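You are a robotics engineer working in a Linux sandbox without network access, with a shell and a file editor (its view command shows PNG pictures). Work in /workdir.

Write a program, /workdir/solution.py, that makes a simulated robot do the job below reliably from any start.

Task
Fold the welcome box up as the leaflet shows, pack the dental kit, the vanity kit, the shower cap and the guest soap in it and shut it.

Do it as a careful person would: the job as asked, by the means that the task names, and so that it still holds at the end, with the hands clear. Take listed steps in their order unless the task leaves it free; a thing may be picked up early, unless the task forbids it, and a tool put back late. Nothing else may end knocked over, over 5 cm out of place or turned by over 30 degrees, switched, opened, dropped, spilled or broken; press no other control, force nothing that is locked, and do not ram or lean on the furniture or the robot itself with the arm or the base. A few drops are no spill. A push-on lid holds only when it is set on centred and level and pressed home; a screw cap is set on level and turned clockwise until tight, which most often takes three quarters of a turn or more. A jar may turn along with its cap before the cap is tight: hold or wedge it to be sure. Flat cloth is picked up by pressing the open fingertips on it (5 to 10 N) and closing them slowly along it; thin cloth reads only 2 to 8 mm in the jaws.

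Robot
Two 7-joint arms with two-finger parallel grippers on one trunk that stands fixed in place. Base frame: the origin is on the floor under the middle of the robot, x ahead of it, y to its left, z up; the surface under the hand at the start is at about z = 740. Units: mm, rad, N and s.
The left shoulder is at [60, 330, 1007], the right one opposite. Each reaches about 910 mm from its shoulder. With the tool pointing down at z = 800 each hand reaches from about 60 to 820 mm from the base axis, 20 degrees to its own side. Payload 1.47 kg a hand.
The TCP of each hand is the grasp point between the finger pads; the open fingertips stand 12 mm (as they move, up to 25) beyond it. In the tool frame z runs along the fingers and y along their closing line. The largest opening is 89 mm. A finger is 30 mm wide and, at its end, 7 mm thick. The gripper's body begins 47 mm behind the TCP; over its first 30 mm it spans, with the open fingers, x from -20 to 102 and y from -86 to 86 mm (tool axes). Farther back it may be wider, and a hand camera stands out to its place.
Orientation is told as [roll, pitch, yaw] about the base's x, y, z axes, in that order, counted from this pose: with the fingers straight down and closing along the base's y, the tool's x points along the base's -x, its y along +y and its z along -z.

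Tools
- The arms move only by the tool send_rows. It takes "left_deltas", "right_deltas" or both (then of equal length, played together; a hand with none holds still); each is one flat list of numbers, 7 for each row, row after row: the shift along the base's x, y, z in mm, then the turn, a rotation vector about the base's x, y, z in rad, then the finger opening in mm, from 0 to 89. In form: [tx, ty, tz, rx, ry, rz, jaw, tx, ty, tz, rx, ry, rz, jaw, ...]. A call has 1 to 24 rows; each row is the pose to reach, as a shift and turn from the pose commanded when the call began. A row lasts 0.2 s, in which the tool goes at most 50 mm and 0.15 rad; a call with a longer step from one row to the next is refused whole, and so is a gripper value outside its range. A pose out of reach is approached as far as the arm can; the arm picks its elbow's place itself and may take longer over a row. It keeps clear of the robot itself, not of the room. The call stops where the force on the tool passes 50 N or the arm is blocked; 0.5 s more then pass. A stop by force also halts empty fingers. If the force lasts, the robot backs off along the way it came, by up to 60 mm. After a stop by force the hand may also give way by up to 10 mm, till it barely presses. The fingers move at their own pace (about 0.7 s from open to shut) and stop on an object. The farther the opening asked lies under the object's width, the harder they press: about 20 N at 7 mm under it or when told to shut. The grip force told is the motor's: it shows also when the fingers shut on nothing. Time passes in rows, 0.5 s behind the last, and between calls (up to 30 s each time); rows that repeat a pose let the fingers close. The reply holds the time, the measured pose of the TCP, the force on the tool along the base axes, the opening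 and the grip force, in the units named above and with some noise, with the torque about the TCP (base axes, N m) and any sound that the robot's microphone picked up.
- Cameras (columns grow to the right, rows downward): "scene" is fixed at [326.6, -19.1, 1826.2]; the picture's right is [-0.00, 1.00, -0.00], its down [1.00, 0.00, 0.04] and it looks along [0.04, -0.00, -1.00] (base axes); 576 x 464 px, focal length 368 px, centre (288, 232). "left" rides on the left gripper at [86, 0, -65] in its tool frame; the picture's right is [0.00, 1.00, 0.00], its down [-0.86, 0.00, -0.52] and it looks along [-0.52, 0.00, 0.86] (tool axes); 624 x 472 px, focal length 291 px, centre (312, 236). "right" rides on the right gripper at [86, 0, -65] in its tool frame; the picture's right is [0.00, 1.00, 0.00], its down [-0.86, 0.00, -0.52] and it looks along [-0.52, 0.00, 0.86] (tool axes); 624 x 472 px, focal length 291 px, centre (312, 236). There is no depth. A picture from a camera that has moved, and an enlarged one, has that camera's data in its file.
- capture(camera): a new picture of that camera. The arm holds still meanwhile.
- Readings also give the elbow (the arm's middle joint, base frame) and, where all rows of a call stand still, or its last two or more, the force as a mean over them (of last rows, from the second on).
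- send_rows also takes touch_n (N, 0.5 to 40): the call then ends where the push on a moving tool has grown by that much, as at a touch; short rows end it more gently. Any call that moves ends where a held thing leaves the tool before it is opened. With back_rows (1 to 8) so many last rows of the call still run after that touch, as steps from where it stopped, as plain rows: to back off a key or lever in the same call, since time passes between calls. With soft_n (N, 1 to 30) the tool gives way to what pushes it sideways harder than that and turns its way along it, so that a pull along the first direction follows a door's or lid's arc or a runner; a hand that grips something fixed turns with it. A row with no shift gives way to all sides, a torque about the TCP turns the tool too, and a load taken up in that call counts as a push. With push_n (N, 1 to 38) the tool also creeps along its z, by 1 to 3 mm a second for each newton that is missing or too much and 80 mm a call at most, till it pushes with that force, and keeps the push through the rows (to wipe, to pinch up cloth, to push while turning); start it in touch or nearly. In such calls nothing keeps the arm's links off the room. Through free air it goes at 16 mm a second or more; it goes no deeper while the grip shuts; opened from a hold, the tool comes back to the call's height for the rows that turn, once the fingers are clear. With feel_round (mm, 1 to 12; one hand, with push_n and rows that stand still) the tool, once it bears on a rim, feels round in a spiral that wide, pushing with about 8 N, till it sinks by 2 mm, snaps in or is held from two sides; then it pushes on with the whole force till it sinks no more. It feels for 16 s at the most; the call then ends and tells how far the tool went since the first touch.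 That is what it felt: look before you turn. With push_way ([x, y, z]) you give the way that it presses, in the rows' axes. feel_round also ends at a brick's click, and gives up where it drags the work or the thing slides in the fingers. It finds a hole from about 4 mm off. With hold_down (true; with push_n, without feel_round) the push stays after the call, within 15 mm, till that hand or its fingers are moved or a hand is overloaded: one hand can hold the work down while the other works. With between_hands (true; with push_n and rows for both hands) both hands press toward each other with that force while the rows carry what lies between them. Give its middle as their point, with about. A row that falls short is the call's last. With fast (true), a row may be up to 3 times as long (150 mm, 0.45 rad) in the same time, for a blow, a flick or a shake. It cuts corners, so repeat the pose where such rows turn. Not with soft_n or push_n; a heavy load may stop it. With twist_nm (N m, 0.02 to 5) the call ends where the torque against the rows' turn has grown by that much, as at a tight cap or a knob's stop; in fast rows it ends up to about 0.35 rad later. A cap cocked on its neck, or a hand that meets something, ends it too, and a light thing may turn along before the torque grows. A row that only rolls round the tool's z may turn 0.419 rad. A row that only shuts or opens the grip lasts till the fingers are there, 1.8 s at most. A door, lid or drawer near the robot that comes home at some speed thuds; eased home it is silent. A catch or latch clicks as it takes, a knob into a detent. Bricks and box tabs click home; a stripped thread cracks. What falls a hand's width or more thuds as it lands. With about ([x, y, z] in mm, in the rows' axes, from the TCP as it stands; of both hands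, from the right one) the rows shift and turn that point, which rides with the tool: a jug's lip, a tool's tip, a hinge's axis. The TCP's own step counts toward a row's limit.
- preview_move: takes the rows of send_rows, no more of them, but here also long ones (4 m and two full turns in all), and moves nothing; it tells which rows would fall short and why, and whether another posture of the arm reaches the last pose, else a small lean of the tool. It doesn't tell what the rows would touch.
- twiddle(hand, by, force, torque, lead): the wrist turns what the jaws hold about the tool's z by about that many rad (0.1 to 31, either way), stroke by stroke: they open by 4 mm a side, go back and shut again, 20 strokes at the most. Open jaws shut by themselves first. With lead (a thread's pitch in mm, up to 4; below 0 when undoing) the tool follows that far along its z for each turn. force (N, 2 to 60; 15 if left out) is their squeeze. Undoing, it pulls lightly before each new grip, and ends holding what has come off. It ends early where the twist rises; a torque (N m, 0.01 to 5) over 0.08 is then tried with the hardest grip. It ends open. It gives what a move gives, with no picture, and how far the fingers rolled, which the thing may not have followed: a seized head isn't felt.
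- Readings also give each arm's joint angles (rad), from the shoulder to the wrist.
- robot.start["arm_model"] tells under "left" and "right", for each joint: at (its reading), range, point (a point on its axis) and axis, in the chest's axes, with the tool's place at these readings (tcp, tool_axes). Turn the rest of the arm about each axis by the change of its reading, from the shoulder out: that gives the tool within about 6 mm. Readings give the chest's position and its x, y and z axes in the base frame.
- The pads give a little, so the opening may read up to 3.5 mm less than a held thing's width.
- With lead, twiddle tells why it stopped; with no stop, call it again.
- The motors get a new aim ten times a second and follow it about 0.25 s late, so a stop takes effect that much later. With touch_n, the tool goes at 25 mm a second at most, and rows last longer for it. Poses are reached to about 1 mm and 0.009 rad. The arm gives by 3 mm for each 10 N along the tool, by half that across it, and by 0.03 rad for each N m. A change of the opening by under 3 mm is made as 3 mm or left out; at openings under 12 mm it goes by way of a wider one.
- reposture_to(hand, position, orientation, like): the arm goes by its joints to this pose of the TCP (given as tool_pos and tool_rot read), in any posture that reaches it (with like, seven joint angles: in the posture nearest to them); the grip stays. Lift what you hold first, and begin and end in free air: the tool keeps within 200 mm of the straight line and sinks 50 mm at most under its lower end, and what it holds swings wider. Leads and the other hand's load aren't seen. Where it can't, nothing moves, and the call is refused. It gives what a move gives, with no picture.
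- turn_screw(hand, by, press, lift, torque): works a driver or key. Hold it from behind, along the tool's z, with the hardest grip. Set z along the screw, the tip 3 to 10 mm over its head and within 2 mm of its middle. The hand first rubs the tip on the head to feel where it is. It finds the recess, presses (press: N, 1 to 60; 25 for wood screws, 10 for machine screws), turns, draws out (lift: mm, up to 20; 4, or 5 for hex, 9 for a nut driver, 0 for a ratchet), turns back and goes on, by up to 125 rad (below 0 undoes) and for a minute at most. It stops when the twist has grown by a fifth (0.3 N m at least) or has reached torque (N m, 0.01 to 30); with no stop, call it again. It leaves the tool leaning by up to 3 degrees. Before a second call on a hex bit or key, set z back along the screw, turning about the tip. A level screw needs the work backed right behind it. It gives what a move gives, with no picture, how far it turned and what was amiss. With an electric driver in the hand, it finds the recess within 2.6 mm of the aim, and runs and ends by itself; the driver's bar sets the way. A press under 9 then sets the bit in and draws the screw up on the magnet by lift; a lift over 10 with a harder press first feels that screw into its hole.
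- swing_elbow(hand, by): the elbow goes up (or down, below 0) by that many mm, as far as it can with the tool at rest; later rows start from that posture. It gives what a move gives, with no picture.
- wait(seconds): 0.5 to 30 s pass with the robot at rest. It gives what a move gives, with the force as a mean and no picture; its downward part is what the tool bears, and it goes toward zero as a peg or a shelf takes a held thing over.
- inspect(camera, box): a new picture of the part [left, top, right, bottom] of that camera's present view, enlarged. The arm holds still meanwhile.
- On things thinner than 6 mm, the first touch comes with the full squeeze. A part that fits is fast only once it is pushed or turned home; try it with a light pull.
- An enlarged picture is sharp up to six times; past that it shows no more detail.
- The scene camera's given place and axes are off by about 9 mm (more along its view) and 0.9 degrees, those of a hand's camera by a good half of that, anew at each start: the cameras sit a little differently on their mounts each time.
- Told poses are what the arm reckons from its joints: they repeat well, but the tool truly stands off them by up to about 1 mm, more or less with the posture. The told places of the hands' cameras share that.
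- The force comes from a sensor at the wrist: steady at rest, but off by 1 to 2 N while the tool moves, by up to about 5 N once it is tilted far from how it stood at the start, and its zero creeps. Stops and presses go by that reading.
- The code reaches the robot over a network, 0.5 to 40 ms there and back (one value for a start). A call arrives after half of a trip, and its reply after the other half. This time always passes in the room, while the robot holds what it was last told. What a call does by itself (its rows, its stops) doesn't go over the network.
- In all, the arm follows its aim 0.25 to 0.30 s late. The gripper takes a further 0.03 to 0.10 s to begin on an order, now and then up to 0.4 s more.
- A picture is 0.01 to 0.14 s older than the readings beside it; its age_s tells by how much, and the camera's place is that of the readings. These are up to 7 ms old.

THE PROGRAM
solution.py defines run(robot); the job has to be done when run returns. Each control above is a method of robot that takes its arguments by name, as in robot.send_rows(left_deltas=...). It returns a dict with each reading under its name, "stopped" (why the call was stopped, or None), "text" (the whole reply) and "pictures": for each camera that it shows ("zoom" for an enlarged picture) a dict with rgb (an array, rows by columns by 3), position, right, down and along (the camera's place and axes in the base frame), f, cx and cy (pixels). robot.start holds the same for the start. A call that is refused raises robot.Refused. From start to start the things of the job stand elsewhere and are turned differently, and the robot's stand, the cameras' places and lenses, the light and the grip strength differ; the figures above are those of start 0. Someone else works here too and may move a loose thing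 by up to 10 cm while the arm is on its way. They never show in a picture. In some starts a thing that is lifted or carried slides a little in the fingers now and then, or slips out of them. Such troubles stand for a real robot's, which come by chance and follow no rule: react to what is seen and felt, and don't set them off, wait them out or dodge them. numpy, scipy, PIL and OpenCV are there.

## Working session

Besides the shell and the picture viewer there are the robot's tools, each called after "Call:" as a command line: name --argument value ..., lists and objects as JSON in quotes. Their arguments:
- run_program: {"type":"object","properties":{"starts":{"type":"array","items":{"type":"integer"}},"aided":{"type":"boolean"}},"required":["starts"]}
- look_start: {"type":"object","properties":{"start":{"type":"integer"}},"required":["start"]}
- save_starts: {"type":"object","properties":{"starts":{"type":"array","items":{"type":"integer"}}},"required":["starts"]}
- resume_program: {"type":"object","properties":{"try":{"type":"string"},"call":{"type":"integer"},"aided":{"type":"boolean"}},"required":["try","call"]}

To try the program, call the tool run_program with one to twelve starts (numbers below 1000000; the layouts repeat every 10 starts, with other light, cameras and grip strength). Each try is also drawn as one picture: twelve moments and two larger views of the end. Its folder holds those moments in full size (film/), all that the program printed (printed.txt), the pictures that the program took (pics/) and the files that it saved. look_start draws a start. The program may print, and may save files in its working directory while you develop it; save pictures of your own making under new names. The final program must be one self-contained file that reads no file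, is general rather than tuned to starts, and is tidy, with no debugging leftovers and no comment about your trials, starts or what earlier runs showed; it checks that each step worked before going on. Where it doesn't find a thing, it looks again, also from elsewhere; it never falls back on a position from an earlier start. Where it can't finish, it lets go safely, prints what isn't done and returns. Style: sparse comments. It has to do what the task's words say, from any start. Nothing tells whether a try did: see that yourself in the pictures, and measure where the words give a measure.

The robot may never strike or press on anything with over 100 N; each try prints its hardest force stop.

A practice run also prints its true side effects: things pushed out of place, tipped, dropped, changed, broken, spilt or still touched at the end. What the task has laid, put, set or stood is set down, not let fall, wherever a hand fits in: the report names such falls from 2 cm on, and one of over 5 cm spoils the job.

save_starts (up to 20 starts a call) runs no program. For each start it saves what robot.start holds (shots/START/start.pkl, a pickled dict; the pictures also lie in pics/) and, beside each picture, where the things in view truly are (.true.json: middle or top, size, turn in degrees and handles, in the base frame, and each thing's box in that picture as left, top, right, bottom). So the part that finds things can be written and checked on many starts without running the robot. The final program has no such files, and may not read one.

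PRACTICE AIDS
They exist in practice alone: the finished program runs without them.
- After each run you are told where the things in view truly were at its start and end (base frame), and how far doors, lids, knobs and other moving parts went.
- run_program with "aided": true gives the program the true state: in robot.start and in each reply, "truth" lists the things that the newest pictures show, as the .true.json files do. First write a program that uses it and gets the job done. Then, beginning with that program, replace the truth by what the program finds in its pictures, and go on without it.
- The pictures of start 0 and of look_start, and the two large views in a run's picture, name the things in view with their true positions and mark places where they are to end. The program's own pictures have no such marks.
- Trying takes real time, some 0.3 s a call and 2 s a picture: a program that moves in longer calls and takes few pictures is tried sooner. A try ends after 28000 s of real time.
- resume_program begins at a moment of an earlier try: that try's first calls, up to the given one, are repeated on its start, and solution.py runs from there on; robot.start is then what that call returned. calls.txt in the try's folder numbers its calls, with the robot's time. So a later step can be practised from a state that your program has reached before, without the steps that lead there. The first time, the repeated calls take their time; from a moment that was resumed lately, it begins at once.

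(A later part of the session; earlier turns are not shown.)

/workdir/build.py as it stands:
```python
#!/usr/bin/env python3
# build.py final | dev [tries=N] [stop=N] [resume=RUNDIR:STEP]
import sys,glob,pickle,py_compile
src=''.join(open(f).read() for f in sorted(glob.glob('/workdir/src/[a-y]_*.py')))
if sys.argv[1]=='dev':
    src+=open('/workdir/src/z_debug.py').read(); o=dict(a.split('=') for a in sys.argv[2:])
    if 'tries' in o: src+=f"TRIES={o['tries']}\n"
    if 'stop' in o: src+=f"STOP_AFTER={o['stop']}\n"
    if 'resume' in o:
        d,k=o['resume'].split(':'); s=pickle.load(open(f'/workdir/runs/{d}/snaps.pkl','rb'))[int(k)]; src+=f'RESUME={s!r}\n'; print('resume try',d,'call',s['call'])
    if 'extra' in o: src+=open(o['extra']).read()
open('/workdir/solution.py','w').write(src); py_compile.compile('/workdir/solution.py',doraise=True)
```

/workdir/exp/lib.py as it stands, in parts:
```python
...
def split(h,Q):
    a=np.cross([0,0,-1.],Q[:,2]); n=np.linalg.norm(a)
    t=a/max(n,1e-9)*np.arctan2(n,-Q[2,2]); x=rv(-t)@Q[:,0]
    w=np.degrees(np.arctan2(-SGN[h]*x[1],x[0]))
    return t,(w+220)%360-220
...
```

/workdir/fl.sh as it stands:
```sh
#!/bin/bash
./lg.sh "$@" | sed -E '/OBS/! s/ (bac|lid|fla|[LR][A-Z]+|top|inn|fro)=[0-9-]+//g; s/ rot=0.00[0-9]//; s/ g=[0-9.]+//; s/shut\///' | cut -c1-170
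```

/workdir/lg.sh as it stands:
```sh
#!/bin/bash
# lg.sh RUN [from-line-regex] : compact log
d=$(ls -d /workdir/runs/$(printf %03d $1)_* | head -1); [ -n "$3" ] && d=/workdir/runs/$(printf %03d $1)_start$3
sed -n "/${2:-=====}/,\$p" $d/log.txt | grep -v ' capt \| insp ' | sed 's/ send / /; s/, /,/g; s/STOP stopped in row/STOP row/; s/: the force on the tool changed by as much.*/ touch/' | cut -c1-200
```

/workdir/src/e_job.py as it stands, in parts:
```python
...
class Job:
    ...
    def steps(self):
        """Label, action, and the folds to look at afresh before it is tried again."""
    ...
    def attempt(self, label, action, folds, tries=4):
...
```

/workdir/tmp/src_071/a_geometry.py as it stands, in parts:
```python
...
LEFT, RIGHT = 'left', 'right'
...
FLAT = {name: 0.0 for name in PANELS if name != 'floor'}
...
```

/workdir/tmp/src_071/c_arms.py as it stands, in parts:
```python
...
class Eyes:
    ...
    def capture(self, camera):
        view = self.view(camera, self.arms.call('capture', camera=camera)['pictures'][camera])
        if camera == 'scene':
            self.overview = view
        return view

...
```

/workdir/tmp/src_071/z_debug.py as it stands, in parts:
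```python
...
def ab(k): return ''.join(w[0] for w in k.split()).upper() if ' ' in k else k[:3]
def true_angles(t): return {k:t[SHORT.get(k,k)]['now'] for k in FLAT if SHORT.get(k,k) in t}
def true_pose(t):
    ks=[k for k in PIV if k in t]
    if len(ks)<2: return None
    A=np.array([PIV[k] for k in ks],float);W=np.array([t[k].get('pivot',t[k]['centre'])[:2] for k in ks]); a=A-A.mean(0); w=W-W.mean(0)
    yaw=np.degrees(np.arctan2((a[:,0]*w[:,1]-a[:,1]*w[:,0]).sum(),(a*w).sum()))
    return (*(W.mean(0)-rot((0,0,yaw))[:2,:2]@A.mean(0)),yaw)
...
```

View /workdir/tmp/m.png

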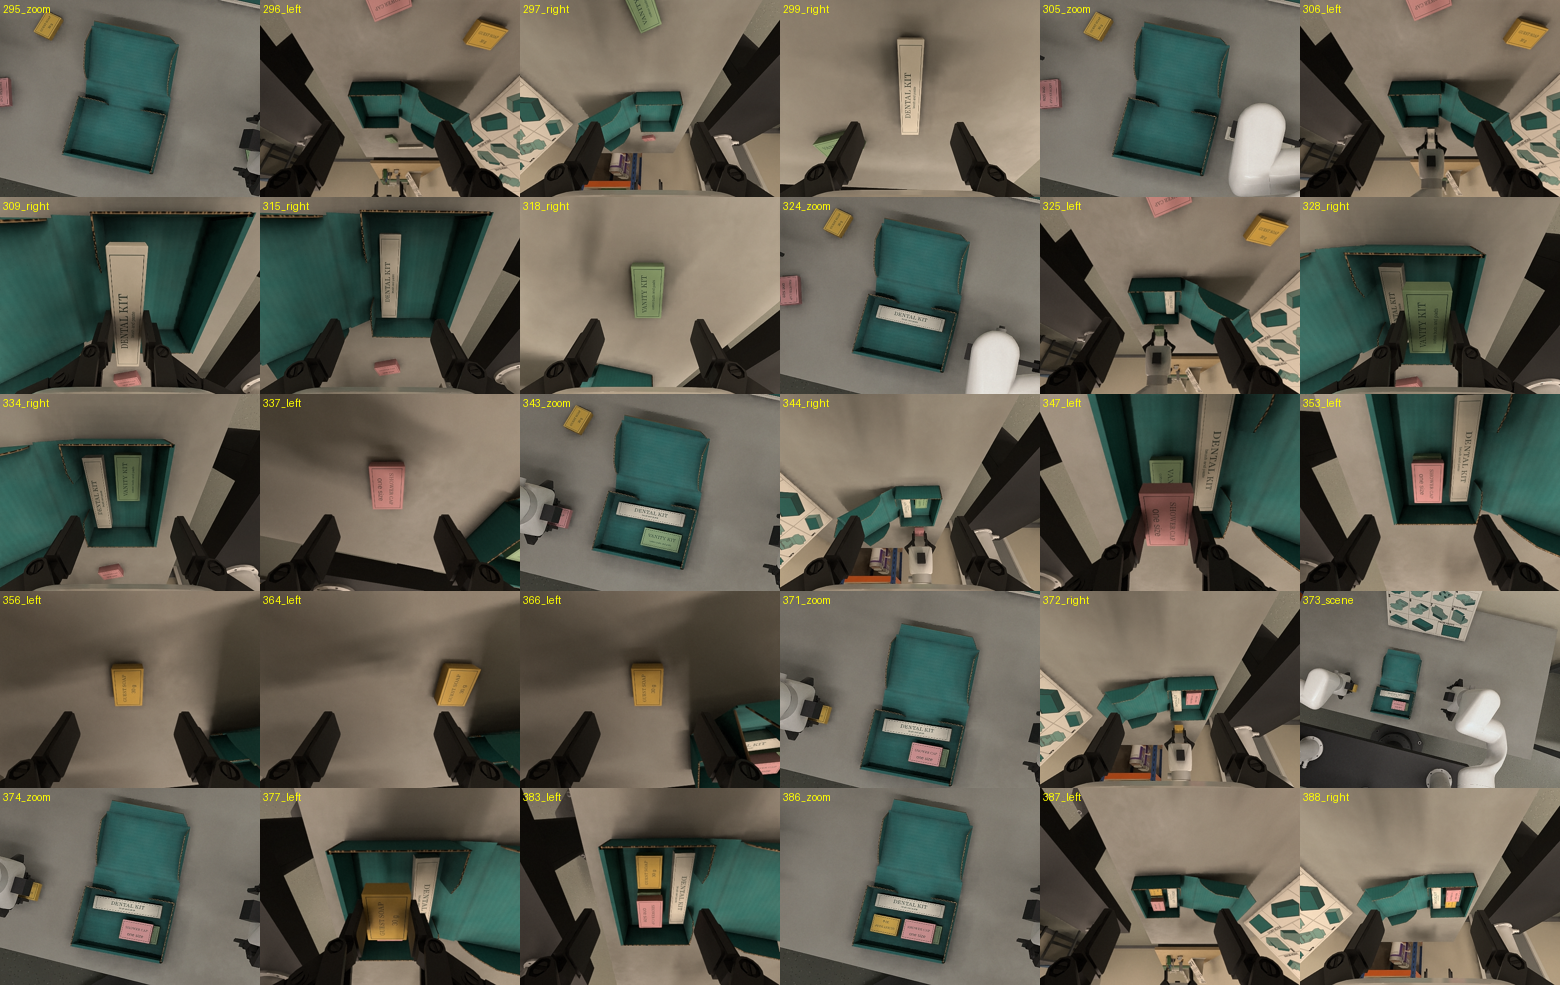

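Call:
resume_program --try "072_start110" --call 180 --aided true

```text
start 110: the program ran to its end; ended at 352 s after 45 calls; force stops 0; side effects: none; picture: runs/074_start110/film.png
truly, at the start (base frame, mm): welcome box middle [432.0, -39.0, 741.0], turned -81.0 degrees; dental kit middle [541.0, -299.0, 749.0], turned 64.0 degrees; welcome box inside top [433.0, -39.0, 742.0], turned -81.0 degrees; vanity kit middle [386.0, -393.0, 749.0], turned -180.0 degrees; shower cap middle [618.0, 246.0, 749.0], turned 68.0 degrees; guest soap middle [347.0, 252.0, 749.0], turned 49.0 degrees; welcome box right side middle [450.0, -160.0, 741.0], turned to 0.0 degrees (shut 90.0, open 0.0); welcome box right front ear middle [354.0, -174.0, 741.0], turned to -0.0 degrees (shut 90.0, open 0.0); welcome box left side middle [414.0, 82.0, 741.0], turned to 0.0 degrees (shut 90.0, open 0.0); welcome box left front ear middle [318.0, 67.0, 741.0], turned to -0.0 degrees (shut 90.0, open 0.0); welcome box right back ear middle [544.0, -146.0, 741.0], turned to 0.0 degrees (shut 90.0, open 0.0); welcome box front wall middle [337.0, -53.0, 741.0], turned to -0.0 degrees (shut 90.0, open 0.0); welcome box left back ear middle [508.0, 95.0, 741.0], turned to 0.0 degrees (shut 90.0, open 0.0); welcome box wall top middle [309.0, -58.0, 741.0], turned to -0.0 degrees (shut 90.0, open 0.0); welcome box inner wall middle [281.0, -62.0, 741.0], turned to -0.0 degrees (shut 90.0, open 0.0); welcome box back wall middle [526.0, -25.0, 741.0], turned to -0.0 degrees (shut 90.0, open 0.0)
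truly, at the end (base frame, mm): welcome box middle [427.0, -1.0, 741.0], turned -92.0 degrees; dental kit middle [541.0, -299.0, 749.0], turned 64.0 degrees; welcome box inside top [429.0, -1.0, 742.0], turned -92.0 degrees; vanity kit middle [386.0, -393.0, 749.0], turned -180.0 degrees; shower cap middle [620.0, 268.0, 749.0], turned 67.0 degrees; guest soap middle [338.0, 324.0, 749.0], turned 52.0 degrees; welcome box left side middle [430.0, 95.0, 767.0], turned to 91.4 degrees (shut 90.0, open 0.0); welcome box right side middle [425.0, -97.0, 767.0], turned to 89.3 degrees (shut 90.0, open 0.0); welcome box right back ear middle [494.0, -71.0, 767.0], turned to 86.0 degrees (shut 90.0, open 0.0); welcome box left back ear middle [495.0, 65.0, 766.0], turned to 92.1 degrees (shut 90.0, open 0.0); welcome box right lid wing middle [615.0, -119.0, 741.0], turned to 0.1 degrees (shut 90.0, open 0.0); welcome box left lid wing middle [622.0, 106.0, 741.0], turned to 0.0 degrees (shut 90.0, open 0.0); welcome box wall top middle [360.0, 1.0, 793.0], turned to 90.0 degrees (shut 90.0, open 0.0); welcome box inner wall middle [363.0, 1.0, 767.0], turned to 89.2 degrees (shut 90.0, open 0.0); welcome box front wall middle [358.0, 1.0, 767.0], turned to 89.5 degrees (shut 90.0, open 0.0); welcome box back wall middle [523.0, -3.0, 741.0], turned to -0.1 degrees (shut 90.0, open 0.0)
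truly, parts that move: welcome box right side turns from 90 (shut) to 0 (open) degrees: 0 at the start, 0 to 143.1 on the way, 89.3 at the end; welcome box right front ear turns from 90 (shut) to 0 (open) degrees: -0 at the start, -11 to 159.7 on the way, 89.6 at the end; welcome box left side turns from 90 (shut) to 0 (open) degrees: 0 at the start, 0 to 144.1 on the way, 91.4 at the end; welcome box left front ear turns from 90 (shut) to 0 (open) degrees: -0 at the start, -13.1 to 160.7 on the way, 89.6 at the end; welcome box right back ear turns from 90 (shut) to 0 (open) degrees: 0 at the start, -11 to 158.3 on the way, 86 at the end; welcome box front wall turns from 90 (shut) to 0 (open) degrees: -0 at the start, -0 to 90.6 on the way, 89.5 at the end; welcome box left back ear turns from 90 (shut) to 0 (open) degrees: 0 at the start, -13.1 to 159.8 on the way, 92.1 at the end; welcome box wall top turns from 90 (shut) to 0 (open) degrees: -0 at the start, -0 to 99.8 on the way, 90 at the end
end {'fro': 90, 'top': 90, 'inn': 89, 'bac': 0, 'RS': 89, 'RW': 0, 'RFE': 90, 'RBE': 86, 'LS': 91, 'LW': 0, 'LFE': 90, 'LBE': 92}
```

```bash
cd /workdir && cat > sl.sh <<'E'
#!/bin/bash
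./lg.sh "$@" | sed -E 's/ [0-9.None-]+\/[0-9.None-]+\/[0-9.None-]+//; s/ j7=[0-9.-]+//; s/ rot=0.0[01][0-9]//' | cut -c1-180
E
chmod +x sl.sh; ./sl.sh 74 squeeze_front
```

```text
200 324.0 fold_front/squeeze_front |r [362,-22,775] F=[0.4,-1.9,0.4] w=10.8 g=8.3 top=76 inn=98 RS=89 BOX=[428.4,3.0,-91.5]
201 325.4 fold_front/squeeze_front |r [361,-22,775] F=[0.0,-0.2,0.3] w=6.5 g=14.1 fro=90 top=74 inn=107 BOX=[428.6,3.0,-91.5]
202 327.0 squeeze_front/bear_down |r [361,-21,772] F=[-5.5,-5.0,21.2] w=6.5 g=14.7 top=88 inn=93 BOX=[428.6,3.0,-91.5] NOTE heard click,click
203 328.2 fold_front |r [359,-22,769] F=[0.1,0.4,0.2] w=24.8  BOX=[428.6,3.0,-91.5]
204 329.2 fold_front/lift |r [358,-20,839] F=[0.3,0.0,0.6] w=24.8  BOX=[428.6,3.0,-91.5]
205 330.6 fold_front/grip |l [451,98,767] F=[1.2,-0.9,4.9] w=30.8  BOX=[428.4,-0.4,-92.1]
206 331.7 fold_front/lift |l [449,98,841] F=[0.2,-1.4,0.3] w=30.1  BOX=[427.8,-0.8,-91.9]
207 335.5 fold_front/stand_back |r [458,-255,961] F=[1.0,1.0,-1.0] w=88.7 |l [457,254,962] F=[-0.2,-1.2,-0.3] w=88.4  BOX=[428.0,-1.0,-91.8]
208 338.6 repo unwind/swing_to
   OBS [428.8,-0.8,-91.9] err [0.8,0.2,-0.2] fro=88/nan
===== 5 lock its tabs call 211
212 341.8 lock_tabs/approach |r [361,-8,827] F=[0.4,0.1,0.5] w=0.0 g=23.1  BOX=[427.8,-0.8,-91.9]
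   OBS [428.7,0.0,-92.1] err [0.9,0.8,-0.2] 
215 344.0 lock_tabs |r [362,-9,818] F=[-0.4,0.1,1.1] w=0.0 g=23.1  BOX=[427.8,-0.2,-91.9] STOP row 6 (right hand) touch
216 345.6 lock_tabs/bear_down |r [363,-8,818] F=[-1.8,-2.3,9.2] w=0.0 g=21.6  BOX=[428.2,0.0,-91.7]
217 347.2 lock_tabs/bear_down |r [364,-7,818] F=[-5.3,-6.5,25.3] w=0.0 g=21.9 top=90 inn=89 BOX=[428.8,0.8,-91.9]
218 348.1 lock_tabs/lift |r [361,-9,835] F=[0.1,0.0,0.3] w=0.0 g=22.7  BOX=[427.4,-1.0,-91.5]
219 351.3 lock_tabs/stand_back |r [459,-253,962] F=[0.6,0.9,-0.7] w=88.7  BOX=[427.3,-1.0,-91.5]
   OBS [428.5,-0.6,-91.8] err [1.2,0.4,-0.3] 
END {'fro': 90,'top': 90,'inn': 89,'bac': 0,'RS': 89,'RW': 0,'RFE': 90,'RBE': 86,'LS': 91,'LW': 0,'LFE': 90,'LBE': 92} {'dental kit': ([295.0,122.0,9.0],0),'vanity kit': ([393.0,-3
```

```bash
cd /workdir; python3 - <<'E'
from PIL import Image,ImageDraw
import glob
fs=[f for f in sorted(glob.glob('runs/071_start110/pics/*.png')) if 225<int(f.split('/')[-1][:3])]
print([f.split('/')[-1][:-4] for f in fs])
E
awk 'NR>215 && NR<285 {printf "%s:%s%s ", $1,$2,substr($4,1,1)}' runs/071_start110/calls.txt; echo; awk 'NR>345 {printf "%s:%s%s ", $1,$2,substr($4,1,1)}' runs/071_start110/calls.txt
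```

```text
['226_right', '247_zoom', '248_left', '249_right', '251_zoom', '252_left', '258_zoom', '259_left', '260_right', '263_zoom', '264_right', '285_zoom', '286_left', '287_right', '288_scene', '289_zoom', '291_zoom', '292_right', '313_zoom', '314_left', '315_right', '317_right', '323_zoom', '324_left', '327_right', '333_right', '336_right', '342_zoom', '343_left', '346_right', '352_right', '355_left', '360_zoom', '361_right', '364_left', '371_left', '374_left', '379_zoom', '380_right', '383_left', '390_left', '392_zoom', '393_left', '394_right', '396_zoom', '397_right', '416_zoom', '417_left', '418_right', '419_zoom', '420_left', '421_right', '423_zoom', '424_right', '440_zoom', '441_left', '442_right', '443_scene', '444_zoom', '445_zoom', '446_left', '447_right', '449_zoom', '450_right', '479_zoom', '480_left', '481_right']
216:354.0i 217:354.0c 218:356.3s 219:357.9s 220:359.5s 221:360.3s 222:362.7s 223:362.7i 224:362.8c 225:362.8c 226:366.2s 227:366.2i 228:366.3c 229:367.9s 230:369.3s 231:370.5s 232:372.4s 233:377.2s 234:378.6s 235:380.6s 236:382.4s 237:383.6s 238:384.5s 239:385.7s 240:388.0s 241:389.0s 242:394.4s 243:395.6s 244:396.8s 245:398.6s 246:401.0s 247:402.9r 248:402.9i 249:403.0c 250:403.0c 251:403.4c 252:403.6i 253:407.3s 254:407.3i 255:407.4c 256:409.1s 257:410.7s 258:411.9s 259:416.9s 260:418.3s 261:420.6s 262:422.8s 263:423.8s 264:427.8s 265:429.0s 266:434.4s 267:438.2s 268:439.6s 269:441.6s 270:444.8s 271:451.3w 272:455.5s 273:460.7s 274:460.8i 275:460.8c 276:460.9c 277:466.6s 278:466.6c 279:468.2s 280:471.0s 281:472.4s 282:477.2s 283:477.2i 284:477.3c 
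346:562.9s 347:562.9c 348:565.0s 349:565.0i 350:565.1c 351:565.1c 352:567.7s 353:567.7i 354:567.8c 355:569.4s 356:570.8s 357:572.0s 358:577.4s 359:580.0s 360:581.2s 361:584.2s 362:585.8s 363:587.4s 364:589.0s 365:592.6s 366:593.8s 367:594.8s 368:598.6s 369:599.8s 370:600.8s 371:602.4s 372:602.5i 373:602.5c 374:602.6c 375:604.2i 376:604.2c 377:604.3c 378:606.9s 379:607.0i 380:607.0c 381:608.6s 382:610.0s 383:611.2s 384:612.4s 385:615.4s 386:618.0s 387:620.6s 388:625.3s 389:626.7s 390:627.7s 391:631.1s 392:633.1s 393:634.1s 394:637.1s 395:637.1i 396:637.2c 397:637.3c 398:638.5c 399:639.1i 400:640.8i 401:640.8c 402:640.9c 403:644.5s 404:644.6i 405:644.6c 406:646.2s 407:648.4s 408:651.0s 409:657.3s 410:659.9s 411:661.5s 412:665.1s 413:666.7s 414:668.3s 415:669.9s 416:671.4s 417:674.2s 418:675.4s 419:678.8s 420:680.8s 421:682.4s 422:683.6s 423:685.2s 424:687.0s 425:688.6s 426:697.1w 427:698.5s 428:703.9s 429:705.3s 430:706.9r 431:710.7r 432:710.7i 433:710.8c 434:710.9c 
```

```bash
cd /workdir && cat > pm.py <<'E'
import sys,glob
from PIL import Image,ImageDraw
d=sys.argv[1]; cols=int(sys.argv[2]); w=int(sys.argv[3]); h=w*3//4; ns=sys.argv[4:]
W=Image.new('RGB',(cols*w,-(-len(ns)//cols)*h))
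for i,n in enumerate(ns):
    f=glob.glob(f'runs/{d}/pics/{int(n):03d}_*.png')[0]
    im=Image.open(f).resize((w,h)); ImageDraw.Draw(im).text((3,3),f.split('/')[-1][:-4],fill='yellow'); W.paste(im,(i%cols*w,i//cols*h))
W.save('tmp/m.png')
E
python3 pm.py 071_start110 3 430 285 286 287 392 393 394 416 417 418 440 441 442
```

```text
(no output)
```

View /workdir/tmp/m.png

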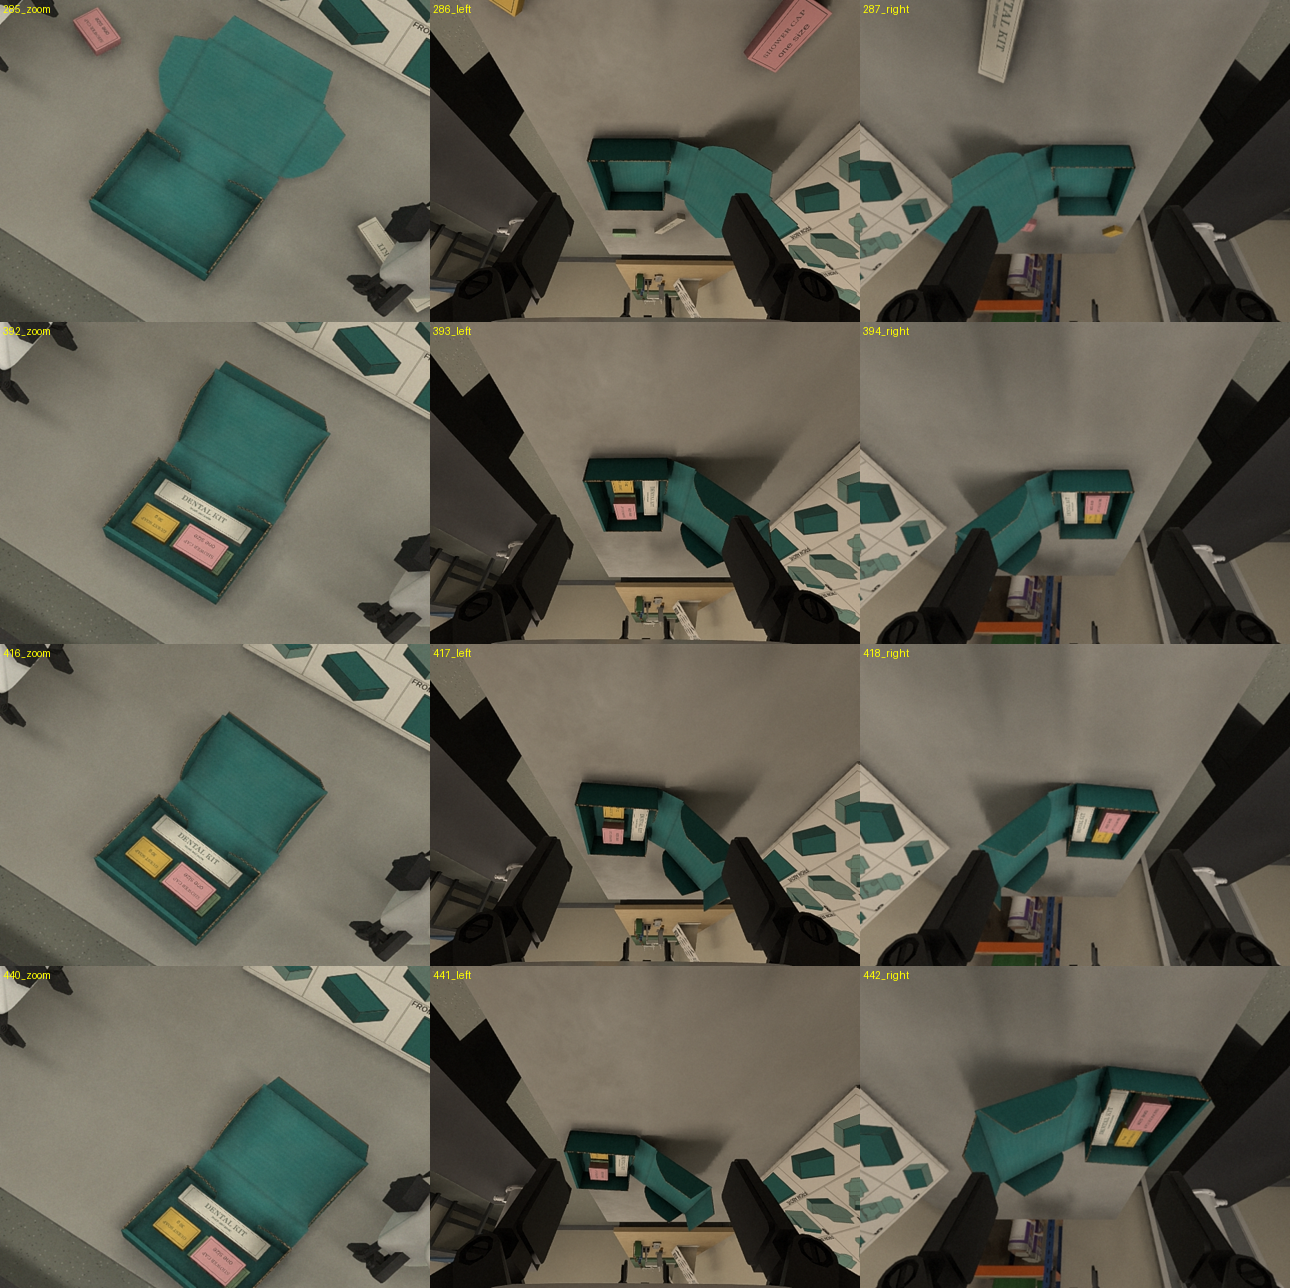

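```bash
cd /workdir && cat > tmp/x6.py <<'E'
def run(robot):
    s=robot.start; print(s['stopped'],[ (k,s[k]) for k in s if k.startswith('right_') and k.split('_')[-1] in('pos','force','angles','width','torque')])
    job=Job.__new__(Job)
    for c in ('scene','left','right'):
        r=robot.capture(camera=c); TR.update({x['name'].replace('welcome box ',''):x for x in r.get('truth',[])})
    print(true_pose(TR),{ab(k):v for k,v in true_angles(TR).items()})
E
./build.py dev extra=tmp/x6.py
```

```text
(no output)
```

Call:
resume_program --try "071_start110" --call 364 --aided true

```text
start 110: the program ran to its end; ended at 592 s after 3 calls; force stops 1, the hardest at 50 N; side effects: amenity lid is still touched; amenity flap is still touched; picture: runs/075_start110/film.png
truly, at the start (base frame, mm): welcome box middle [432.0, -39.0, 741.0], turned -81.0 degrees; dental kit middle [541.0, -299.0, 749.0], turned 64.0 degrees; welcome box inside top [433.0, -39.0, 742.0], turned -81.0 degrees; vanity kit middle [386.0, -393.0, 749.0], turned -180.0 degrees; shower cap middle [618.0, 246.0, 749.0], turned 68.0 degrees; guest soap middle [347.0, 252.0, 749.0], turned 49.0 degrees; welcome box right side middle [450.0, -160.0, 741.0], turned to 0.0 degrees (shut 90.0, open 0.0); welcome box right front ear middle [354.0, -174.0, 741.0], turned to -0.0 degrees (shut 90.0, open 0.0); welcome box left side middle [414.0, 82.0, 741.0], turned to 0.0 degrees (shut 90.0, open 0.0); welcome box left front ear middle [318.0, 67.0, 741.0], turned to -0.0 degrees (shut 90.0, open 0.0); welcome box right back ear middle [544.0, -146.0, 741.0], turned to 0.0 degrees (shut 90.0, open 0.0); welcome box front wall middle [337.0, -53.0, 741.0], turned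 to -0.0 degrees (shut 90.0, open 0.0); welcome box left back ear middle [508.0, 95.0, 741.0], turned to 0.0 degrees (shut 90.0, open 0.0); welcome box wall top middle [309.0, -58.0, 741.0], turned to -0.0 degrees (shut 90.0, open 0.0); welcome box inner wall middle [281.0, -62.0, 741.0], turned to -0.0 degrees (shut 90.0, open 0.0); welcome box back wall middle [526.0, -25.0, 741.0], turned to -0.0 degrees (shut 90.0, open 0.0)
truly, at the end (base frame, mm): welcome box middle [412.0, 0.0, 741.0], turned -92.0 degrees; welcome box inside top [414.0, 0.0, 742.0], turned -92.0 degrees; vanity kit middle [404.0, -32.0, 751.0], turned 88.0 degrees; shower cap middle [403.0, -29.0, 769.0], turned 88.0 degrees; guest soap middle [406.0, 48.0, 751.0], turned 87.0 degrees; welcome box right lid wing middle [440.0, -93.0, 838.0], turned to 91.7 degrees (shut 90.0, open 0.0); welcome box lid flap middle [410.0, 0.0, 885.0], turned to 102.9 degrees (shut 90.0, open 0.0); welcome box lid middle [462.0, -2.0, 846.0], turned to 51.2 degrees (shut 90.0, open 0.0); welcome box right side middle [409.0, -97.0, 767.0], turned to 89.1 degrees (shut 90.0, open 0.0); welcome box wall top middle [345.0, 2.0, 793.0], turned to 87.4 degrees (shut 90.0, open 0.0); welcome box back wall middle [490.0, -3.0, 766.0], turned to 72.1 degrees (shut 90.0, open 0.0); welcome box inner wall middle [348.0, 2.0, 768.0], turned to 91.8 degrees (shut 90.0, open 0.0); welcome box front wall middle [343.0, 2.0, 767.0], turned to 89.5 degrees (shut 90.0, open 0.0); welcome box left lid wing middle [447.0, 89.0, 838.0], turned to 95.0 degrees (shut 90.0, open 0.0); welcome box left back ear middle [478.0, 66.0, 767.0], turned to 97.5 degrees (shut 90.0, open 0.0); welcome box left side middle [416.0, 96.0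, 767.0], turned to 89.2 degrees (shut 90.0, open 0.0)
truly, parts that move: welcome box right side turns from 90 (shut) to 0 (open) degrees: 0 at the start, 0 to 142.9 on the way, 89.1 at the end; welcome box right front ear turns from 90 (shut) to 0 (open) degrees: -0 at the start, -10.6 to 159.5 on the way, 89.6 at the end; welcome box left side turns from 90 (shut) to 0 (open) degrees: 0 at the start, 0 to 143.7 on the way, 89.2 at the end; welcome box left front ear turns from 90 (shut) to 0 (open) degrees: -0 at the start, -12.2 to 160.9 on the way, 89.6 at the end; welcome box right back ear turns from 90 (shut) to 0 (open) degrees: 0 at the start, -10.5 to 161 on the way, 95.6 at the end; welcome box front wall turns from 90 (shut) to 0 (open) degrees: -0 at the start, -0 to 90.6 on the way, 89.5 at the end; welcome box left back ear turns from 90 (shut) to 0 (open) degrees: 0 at the start, -12.2 to 160.1 on the way, 97.5 at the end; welcome box wall top turns from 90 (shut) to 0 (open) degrees: -0 at the start, -0 to 103.3 on the way, 87.4 at the end
stopped in row 2 (right hand): the force on the tool changed by as much as was asked; the commanded pose now lies on the row's line, as far along as the tool got [('right_tool_pos', [422.4, -75.4, 890.0]), ('right_contact_force', [4.2, 5.1, -1.0]), ('right_torque', [0.5, -0.05, 0.53]), ('right_gripper_width', 43.6), ('right_gripper_force', 1.6)]
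(np.float64(412.4), np.float64(-0.2), np.float64(-92.07839899133504)) {'fro': 89.5, 'top': 87.4, 'inn': 91.8, 'bac': 72.1, 'lid': 51.2, 'fla': 103.0, 'RS': 89.1, 'RW': 91.7, 'RFE': 89.6, 'RBE': 95.6, 'LS': 89.2, 'LW': 95.0, 'LBE': 97.5}
```

```bash
cd /workdir && cat > tmp/x7.py <<'E'
FINE=1
def run(robot):
    job=Job(robot); job.edge=276.0
    for c in ('scene','left','right'): job.eyes.capture(c)
    def obs(*hands,folds=()):
        TR.clear()
        for c in ('scene',*hands): job.eyes.capture(c)
        job.box.update(zip(('x','y','yaw'),true_pose(TR))); job.box.update({k:v for k,v in true_angles(TR).items() if k in folds})
    job.observe=obs; obs(LEFT,RIGHT,folds=FLAT); print(job.box)
    if not job.attempt(*job.steps()[11],1): print('Not done')
E
./build.py dev extra=tmp/x7.py; grep -h 'bring_lid_over' runs/072_start114/log.txt | cut -c1-170
```

```text
342 536.8 send shut/bring_lid_over |r [555, -76, 899] F=[0.7, -0.2, -0.5] w=0.0 g=16.3 lid=4 BOX=[440.2, -1.0, -89.9] None/4.3/54.0 j7=-1.02 rot=0.007
343 539.4 send shut/bring_lid_over |r [470, -75, 918] F=[0.6, 1.0, 0.7] w=45.9 lid=18 fla=67 BOX=[439.8, -1.0, -90.1] None/18.5/67.2 j7=-1.99 rot=0.003
345 544.1 send bring_lid_over/leave_front |l [586, 186, 863] F=[0.0, -0.6, 0.4] w=0.0 g=18.6 bac=90 fla=70 BOX=[439.2, -1.0, -90.1] 90.5/17.2/69.9
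346 545.7 send shut/bring_lid_over |r [448, -76, 907] F=[0.4, 0.4, 1.5] w=43.7 lid=28 fla=80 BOX=[438.7, -0.9, -90.3] 90.5/28.3/80.1 j7=-2.31 rot=0.003
347 547.3 send shut/bring_lid_over |r [427, -76, 894] F=[0.1, 0.6, 0.4] w=43.1 lid=39 BOX=[438.6, -1.0, -90.2] 90.5/39.0/80.0 j7=-2.56 rot=0.007
348 548.9 send shut/bring_lid_over |r [409, -76, 876] F=[0.0, 0.3, 0.8] w=43.1 lid=50 fla=78 BOX=[439.0, -1.0, -90.0] 90.4/50.1/78.5 j7=-2.81 rot=0.012
349 550.3 send shut/bring_lid_over |r [396, -75, 857] F=[0.0, 0.2, 0.6] w=43.1 lid=61 fla=75 BOX=[440.4, -1.0, -89.8] 90.3/60.6/75.2 j7=-3.05 rot=0.007
```

Call:
resume_program --try "071_start110" --call 348 --aided true

```text
start 110: the program ran to its end; ended at 606 s after 29 calls; force stops 1, the hardest at 50 N; side effects: none; picture: runs/076_start110/film.png
truly, at the start (base frame, mm): welcome box middle [432.0, -39.0, 741.0], turned -81.0 degrees; dental kit middle [541.0, -299.0, 749.0], turned 64.0 degrees; welcome box inside top [433.0, -39.0, 742.0], turned -81.0 degrees; vanity kit middle [386.0, -393.0, 749.0], turned -180.0 degrees; shower cap middle [618.0, 246.0, 749.0], turned 68.0 degrees; guest soap middle [347.0, 252.0, 749.0], turned 49.0 degrees; welcome box right side middle [450.0, -160.0, 741.0], turned to 0.0 degrees (shut 90.0, open 0.0); welcome box right front ear middle [354.0, -174.0, 741.0], turned to -0.0 degrees (shut 90.0, open 0.0); welcome box left side middle [414.0, 82.0, 741.0], turned to 0.0 degrees (shut 90.0, open 0.0); welcome box left front ear middle [318.0, 67.0, 741.0], turned to -0.0 degrees (shut 90.0, open 0.0); welcome box right back ear middle [544.0, -146.0, 741.0], turned to 0.0 degrees (shut 90.0, open 0.0); welcome box front wall middle [337.0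, -53.0, 741.0], turned to -0.0 degrees (shut 90.0, open 0.0); welcome box left back ear middle [508.0, 95.0, 741.0], turned to 0.0 degrees (shut 90.0, open 0.0); welcome box wall top middle [309.0, -58.0, 741.0], turned to -0.0 degrees (shut 90.0, open 0.0); welcome box inner wall middle [281.0, -62.0, 741.0], turned to -0.0 degrees (shut 90.0, open 0.0); welcome box back wall middle [526.0, -25.0, 741.0], turned to -0.0 degrees (shut 90.0, open 0.0)
truly, at the end (base frame, mm): welcome box middle [407.0, 1.0, 741.0], turned -92.0 degrees; dental kit middle [450.0, 2.0, 751.0], turned -92.0 degrees; welcome box inside top [409.0, 1.0, 742.0], turned -92.0 degrees; vanity kit middle [398.0, -31.0, 751.0], turned 88.0 degrees; shower cap middle [398.0, -28.0, 769.0], turned 88.0 degrees; guest soap middle [402.0, 50.0, 751.0], turned 87.0 degrees; welcome box right lid wing middle [542.0, -97.0, 836.0], turned to 91.6 degrees (shut 90.0, open 0.0); welcome box left lid wing middle [549.0, 86.0, 836.0], turned to 95.0 degrees (shut 90.0, open 0.0); welcome box left side middle [411.0, 97.0, 767.0], turned to 89.2 degrees (shut 90.0, open 0.0); welcome box right side middle [403.0, -95.0, 767.0], turned to 89.1 degrees (shut 90.0, open 0.0); welcome box right back ear middle [471.0, -70.0, 767.0], turned to 91.6 degrees (shut 90.0, open 0.0); welcome box left back ear middle [476.0, 67.0, 767.0], turned to 92.2 degrees (shut 90.0, open 0.0); welcome box lid flap middle [591.0, -7.0, 896.0], turned to 55.3 degrees (shut 90.0, open 0.0); welcome box lid middle [560.0, -5.0, 822.0], turned to 23.1 degrees (shut 90.0, open 0.0); welcome box back wall middle [499.0, -3.0, 755.0], turned to 31.3 degrees (shut 90.0, open 0.0); welcome box wall top middle [340.0, 4.0, 793.0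], turned to 87.6 degrees (shut 90.0, open 0.0)
truly, parts that move: welcome box right side turns from 90 (shut) to 0 (open) degrees: 0 at the start, 0 to 142.9 on the way, 89.1 at the end; welcome box right front ear turns from 90 (shut) to 0 (open) degrees: -0 at the start, -10.6 to 159.5 on the way, 89.6 at the end; welcome box left side turns from 90 (shut) to 0 (open) degrees: 0 at the start, 0 to 143.7 on the way, 89.2 at the end; welcome box left front ear turns from 90 (shut) to 0 (open) degrees: -0 at the start, -12.2 to 160.9 on the way, 89.6 at the end; welcome box right back ear turns from 90 (shut) to 0 (open) degrees: 0 at the start, -10.5 to 161 on the way, 91.6 at the end; welcome box front wall turns from 90 (shut) to 0 (open) degrees: -0 at the start, -0 to 90.6 on the way, 89.5 at the end; welcome box left back ear turns from 90 (shut) to 0 (open) degrees: 0 at the start, -12.2 to 160.1 on the way, 92.2 at the end; welcome box wall top turns from 90 (shut) to 0 (open) degrees: -0 at the start, -0 to 103.3 on the way, 87.6 at the end
{'front': 0.0, 'top': 86.8, 'inner': 0.0, 'back': 29.0, 'lid': 17.5, 'flap': 48.7, 'right side': 89.1, 'right wing': 92.7, 'right front ear': 0.0, 'right back ear': 89.1, 'left side': 89.2, 'left wing': 95.8, 'left front ear': 0.0, 'left back ear': 91.4, 'x': np.float64(432.62516472954593), 'y': np.float64(7.924340733649485), 'yaw': np.float64(-89.75050530401926)}
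Trying to shut the box: the wings did not go into the box.
Not done
```

```bash
cd /workdir && ./fl.sh 76 grip_front | head -22
```

```text
10 570.1 grip_front/approach |l [355,99,833] F=[0.1,-1.6,-0.1] w=32.4 BOX=[432.6,8.0,-89.8] 29.0/None/None
13 571.4 grip_front |l [365,72,791] F=[-0.1,-1.4,-0.1] w=32.4 BOX=[432.6,8.0,-89.8] 29.0/17.5/None
14 573.0 grip_front/grip |l [365,72,791] F=[-0.5,-1.2,0.0] w=6.8  BOX=[432.6,8.0,-89.8] 28.9/17.6/None
15 574.1 grip_front |l [374,64,791] F=[-0.6,-1.4,0.3] w=6.8  BOX=[440.4,-0.8,-90.3] 28.9/17.6/None
16 579.7 bring_lid_over |r [556,-76,899] F=[4.1,5.7,-3.2] w=0.0 BOX=[440.3,-0.7,-90.4] 56.0/33.7/48.6 j7=-1.02
17 582.3 bring_lid_over |r [471,-76,918] F=[4.4,5.4,-2.8] w=46.1 BOX=[440.2,-0.9,-90.6] None/45.7/48.6 j7=-1.99
18 583.5 leave_front/grip |l [374,65,791] F=[-0.2,-1.5,0.1] w=17.6  BOX=[440.2,-0.9,-90.6] None/45.6/48.6
19 586.5 bring_lid_over/leave_front |l [586,187,862] F=[0.4,-1.9,0.3] w=0.0 BOX=[435.9,1.0,-92.4] 68.4/44.9/48.6
20 588.0 bring_lid_over |r [450,-76,908] F=[4.6,5.0,-0.7] w=43.2 BOX=[433.3,0.9,-93.2] 68.7/51.9/60.5 j7=-2.30
21 589.6 bring_lid_over |r [431,-76,897] F=[7.7,5.6,6.0] w=43.6 BOX=[417.7,1.2,-92.8] 69.8/52.0/89.6 j7=-2.56 rot=0.011
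22 591.3 bring_lid_over |r [420,-75,888] F=[4.5,5.8,-1.1] w=43.9 BOX=[408.1,1.7,-91.9] 71.2/51.4/107.9 j7=-2.77 rot=0.030 STOP row 2 (right hand) touch
23 594.9 bring_lid_over |r [550,-74,921] F=[4.0,5.3,-2.8] w=52.7 BOX=[407.6,1.8,-91.7] 47.6/31.9/55.6 j7=-0.94
24 596.1 draw_back/grip |r [550,-74,920] F=[4.0,5.4,-2.9] w=68.8  BOX=[407.6,1.8,-91.7] 47.3/31.7/55.5 j7=-0.94
25 597.3 let_go/draw_back |r [550,-154,921] F=[3.8,5.4,-3.3] w=68.8 BOX=[407.1,1.0,-92.4] 31.3/23.1/55.3 j7=-0.93
26 601.1 draw_back/stand_back |r [471,-254,961] F=[0.8,1.4,-0.9] w=88.7  BOX=[407.1,1.0,-92.4] 31.3/23.1/55.3 j7=1.38
27 602.3 draw_back/grip |l [586,187,862] F=[0.6,-1.8,0.6] w=16.0  BOX=[407.1,1.0,-92.4] 31.3/23.1/55.3
28 603.4 let_go/draw_back |l [606,211,936] F=[0.3,-1.5,0.8] w=16.0  BOX=[407.1,1.0,-92.4] 31.3/23.1/55.3
29 605.8 draw_back/stand_back |l [472,254,961] F=[0.3,-1.7,0.4] w=88.7  BOX=[407.1,1.0,-92.4] 31.3/23.1/55.3
```

```bash
cd /workdir && sed -e 's/steps()\[11\],1/steps()[6],2/' -e 's/; print(job.box)/; job.box.update(front=90,top=90,inner=90); job.box.update(dict.fromkeys(EARS,90))/' tmp/x7.py > tmp/x8.py && ./build.py dev extra=tmp/x8.py
```

```text
(no output)
```

Call:
resume_program --try "071_start110" --call 222 --aided true

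```text
start 110: the program ran to its end; ended at 437 s after 47 calls; force stops 1, the hardest at 50 N; side effects: none; picture: runs/077_start110/film.png
truly, at the start (base frame, mm): welcome box middle [432.0, -39.0, 741.0], turned -81.0 degrees; dental kit middle [541.0, -299.0, 749.0], turned 64.0 degrees; welcome box inside top [433.0, -39.0, 742.0], turned -81.0 degrees; vanity kit middle [386.0, -393.0, 749.0], turned -180.0 degrees; shower cap middle [618.0, 246.0, 749.0], turned 68.0 degrees; guest soap middle [347.0, 252.0, 749.0], turned 49.0 degrees; welcome box right side middle [450.0, -160.0, 741.0], turned to 0.0 degrees (shut 90.0, open 0.0); welcome box right front ear middle [354.0, -174.0, 741.0], turned to -0.0 degrees (shut 90.0, open 0.0); welcome box left side middle [414.0, 82.0, 741.0], turned to 0.0 degrees (shut 90.0, open 0.0); welcome box left front ear middle [318.0, 67.0, 741.0], turned to -0.0 degrees (shut 90.0, open 0.0); welcome box right back ear middle [544.0, -146.0, 741.0], turned to 0.0 degrees (shut 90.0, open 0.0); welcome box front wall middle [337.0, -53.0, 741.0], turned to -0.0 degrees (shut 90.0, open 0.0); welcome box left back ear middle [508.0, 95.0, 741.0], turned to 0.0 degrees (shut 90.0, open 0.0); welcome box wall top middle [309.0, -58.0, 741.0], turned to -0.0 degrees (shut 90.0, open 0.0); welcome box inner wall middle [281.0, -62.0, 741.0], turned to -0.0 degrees (shut 90.0, open 0.0); welcome box back wall middle [526.0, -25.0, 741.0], turned to -0.0 degrees (shut 90.0, open 0.0)
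truly, at the end (base frame, mm): welcome box middle [390.0, 4.0, 741.0], turned -89.0 degrees; dental kit middle [541.0, -299.0, 749.0], turned 64.0 degrees; welcome box inside top [391.0, 4.0, 742.0], turned -89.0 degrees; vanity kit middle [386.0, -393.0, 749.0], turned -180.0 degrees; shower cap middle [618.0, 268.0, 749.0], turned 67.0 degrees; guest soap middle [339.0, 323.0, 749.0], turned 52.0 degrees; welcome box left lid wing middle [557.0, 118.0, 810.0], turned to 0.0 degrees (shut 90.0, open 0.0); welcome box right lid wing middle [559.0, -107.0, 810.0], turned to 1.2 degrees (shut 90.0, open 0.0); welcome box left side middle [389.0, 100.0, 767.0], turned to 89.2 degrees (shut 90.0, open 0.0); welcome box left back ear middle [456.0, 73.0, 767.0], turned to 91.4 degrees (shut 90.0, open 0.0); welcome box right side middle [391.0, -93.0, 767.0], turned to 89.1 degrees (shut 90.0, open 0.0); welcome box right back ear middle [458.0, -64.0, 767.0], turned to 88.9 degrees (shut 90.0, open 0.0); welcome box lid middle [555.0, 6.0, 807.0], turned to 17.6 degrees (shut 90.0, open 0.0); welcome box lid flap middle [620.0, 6.0, 867.0], turned to -0.0 degrees (shut 90.0, open 0.0); welcome box back wall middle [483.0, 5.0, 752.0], turned to 24.7 degrees (shut 90.0, open 0.0); welcome box wall top middle [322.0, 3.0, 793.0], turned to 87.2 degrees (shut 90.0, open 0.0)
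truly, parts that move: welcome box right side turns from 90 (shut) to 0 (open) degrees: 0 at the start, 0 to 142.9 on the way, 89.1 at the end; welcome box right front ear turns from 90 (shut) to 0 (open) degrees: -0 at the start, -10.6 to 159.5 on the way, 89.6 at the end; welcome box left side turns from 90 (shut) to 0 (open) degrees: 0 at the start, 0 to 143.7 on the way, 89.2 at the end; welcome box left front ear turns from 90 (shut) to 0 (open) degrees: -0 at the start, -12.2 to 160.9 on the way, 89.6 at the end; welcome box right back ear turns from 90 (shut) to 0 (open) degrees: 0 at the start, -10.5 to 161 on the way, 88.9 at the end; welcome box front wall turns from 90 (shut) to 0 (open) degrees: -0 at the start, -0 to 90.6 on the way, 89.5 at the end; welcome box left back ear turns from 90 (shut) to 0 (open) degrees: 0 at the start, -12.2 to 160.1 on the way, 91.4 at the end; welcome box wall top turns from 90 (shut) to 0 (open) degrees: -0 at the start, -0 to 103.3 on the way, 87.2 at the end
Trying to fold the back wall, wings and flap: the lid was not gripped.
Trying to fold the back wall, wings and flap: the wing was not gripped.
Not done
```

```bash
cd /workdir && ./lg.sh 77 grip_front | sed 's/ j7.*//' | head -22
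```

```text
7 366.7 grip_front/approach |l [360,31,830] F=[0.2,-1.5,0.2] w=32.0 fro=90 top=90 inn=90 RS=89 RBE=79 LS=89 LBE=92 BOX=[425.2,-1.8,-92.3] -0.1/0.1/None
10 368.0 raise_lid/grip_front |l [360,32,780] F=[-0.1,-1.3,0.5] w=32.0  BOX=[425.2,-1.8,-92.3] -0.1/0.1/None
11 370.0 grip_front/grip |l [359,31,780] F=[-0.1,-0.9,3.7] w=6.5 g=27.9  BOX=[424.8,-2.8,-92.4] -0.0/0.0/None
12 371.2 raise_lid/grip_front |l [374,30,780] F=[-0.3,-1.7,0.7] w=6.5 g=28.2  BOX=[441.2,0.0,-90.0] 0.0/-0.0/None
13 373.1 raise_lid/lift_lid |l [356,30,778] F=[-0.5,-0.7,1.8] w=6.5 g=28.0 bac=-3 BOX=[434.4,1.0,-89.8] -2.7/-1.1/None
14 377.9 raise_lid/lift_lid |r [617,-130,856] F=[4.2,5.3,-2.8] w=59.6  BOX=[435.9,0.9,-89.6] None/-1.1/0.0
15 379.5 lift_lid/grip |r [617,-131,856] F=[4.6,4.9,-2.9] w=2.0 g=23.9  BOX=[435.9,0.1,-89.7] None/-0.6/0.0
16 381.3 raise_lid/lift_lid |r [607,-136,833] F=[12.0,1.8,-2.9] w=2.3 g=24.5 |l [370,29,782] F=[-7.7,2.9,8.0] w=7.2 g=27.6 lid=24 BOX=[438.6,-2.0,-90.9] None/24.5/0.0
17 383.1 fold_lid/raise_lid |r [512,-132,874] F=[5.7,3.3,-2.3] w=2.0 g=23.8 top=86 inn=94 bac=85 lid=6 RBE=89 BOX=[438.2,0.0,-90.0] 84.6/6.0/None
18 384.4 raise_lid/grip |r [510,-130,873] F=[4.4,5.4,-2.9] w=14.0 lid=35 BOX=[439.9,-1.0,-90.0] None/34.6/0.0
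19 385.1 fold_lid/raise_lid |r [511,-90,872] F=[4.5,3.8,-3.2] w=14.0 lid=39 BOX=[441.4,0.1,-89.8] None/38.9/-0.0
20 386.4 raise_lid/grip |r [514,-89,877] F=[7.3,3.6,4.7] w=5.2 g=26.7 lid=22 BOX=[440.6,0.9,-89.6] None/22.2/-0.0
21 388.9 draw_back/grip |r [515,-90,878] F=[4.1,4.8,-3.4] w=20.9 lid=30 BOX=[440.9,0.0,-90.0] None/30.0/-0.0
22 389.9 let_go/draw_back |r [510,-168,873] F=[3.8,5.0,-2.8] w=20.9 bac=26 lid=22 RW=2 BOX=[440.6,-0.8,-90.3] 26.0/22.1/None
23 395.3 draw_back/stand_back |r [476,-244,960] F=[0.8,1.2,-1.5] w=88.7  BOX=[440.8,0.0,-90.0] 25.7/22.1/None
24 396.5 draw_back/stand_back |r [472,-254,961] F=[0.5,0.9,-0.9] w=88.7  BOX=[440.8,0.0,-90.0] 25.7/22.1/None
25 398.5 draw_back/grip |l [373,30,780] F=[0.4,-1.2,0.0] w=22.3  BOX=[440.2,0.0,-90.0] 25.7/22.1/None
26 399.5 let_go/draw_back |l [374,29,860] F=[0.1,-1.5,0.1] w=22.3  BOX=[440.2,0.0,-90.0] 25.7/22.1/None
27 402.8 draw_back/stand_back |l [471,254,962] F=[-0.1,-0.9,0.0] w=88.7  BOX=[440.0,0.0,-90.0] None/22.1/-0.0
28 405.5 repo unwind/swing_to
32 407.8 grip_front/approach |l [372,30,830] F=[0.5,-1.4,0.2] w=32.0  BOX=[440.2,0.0,-90.0] 25.7/22.1/None
35 409.1 raise_lid/grip_front |l [373,30,780] F=[0.0,-1.5,0.1] w=32.0  BOX=[440.2,0.0,-90.0] 25.7/22.1/None
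```

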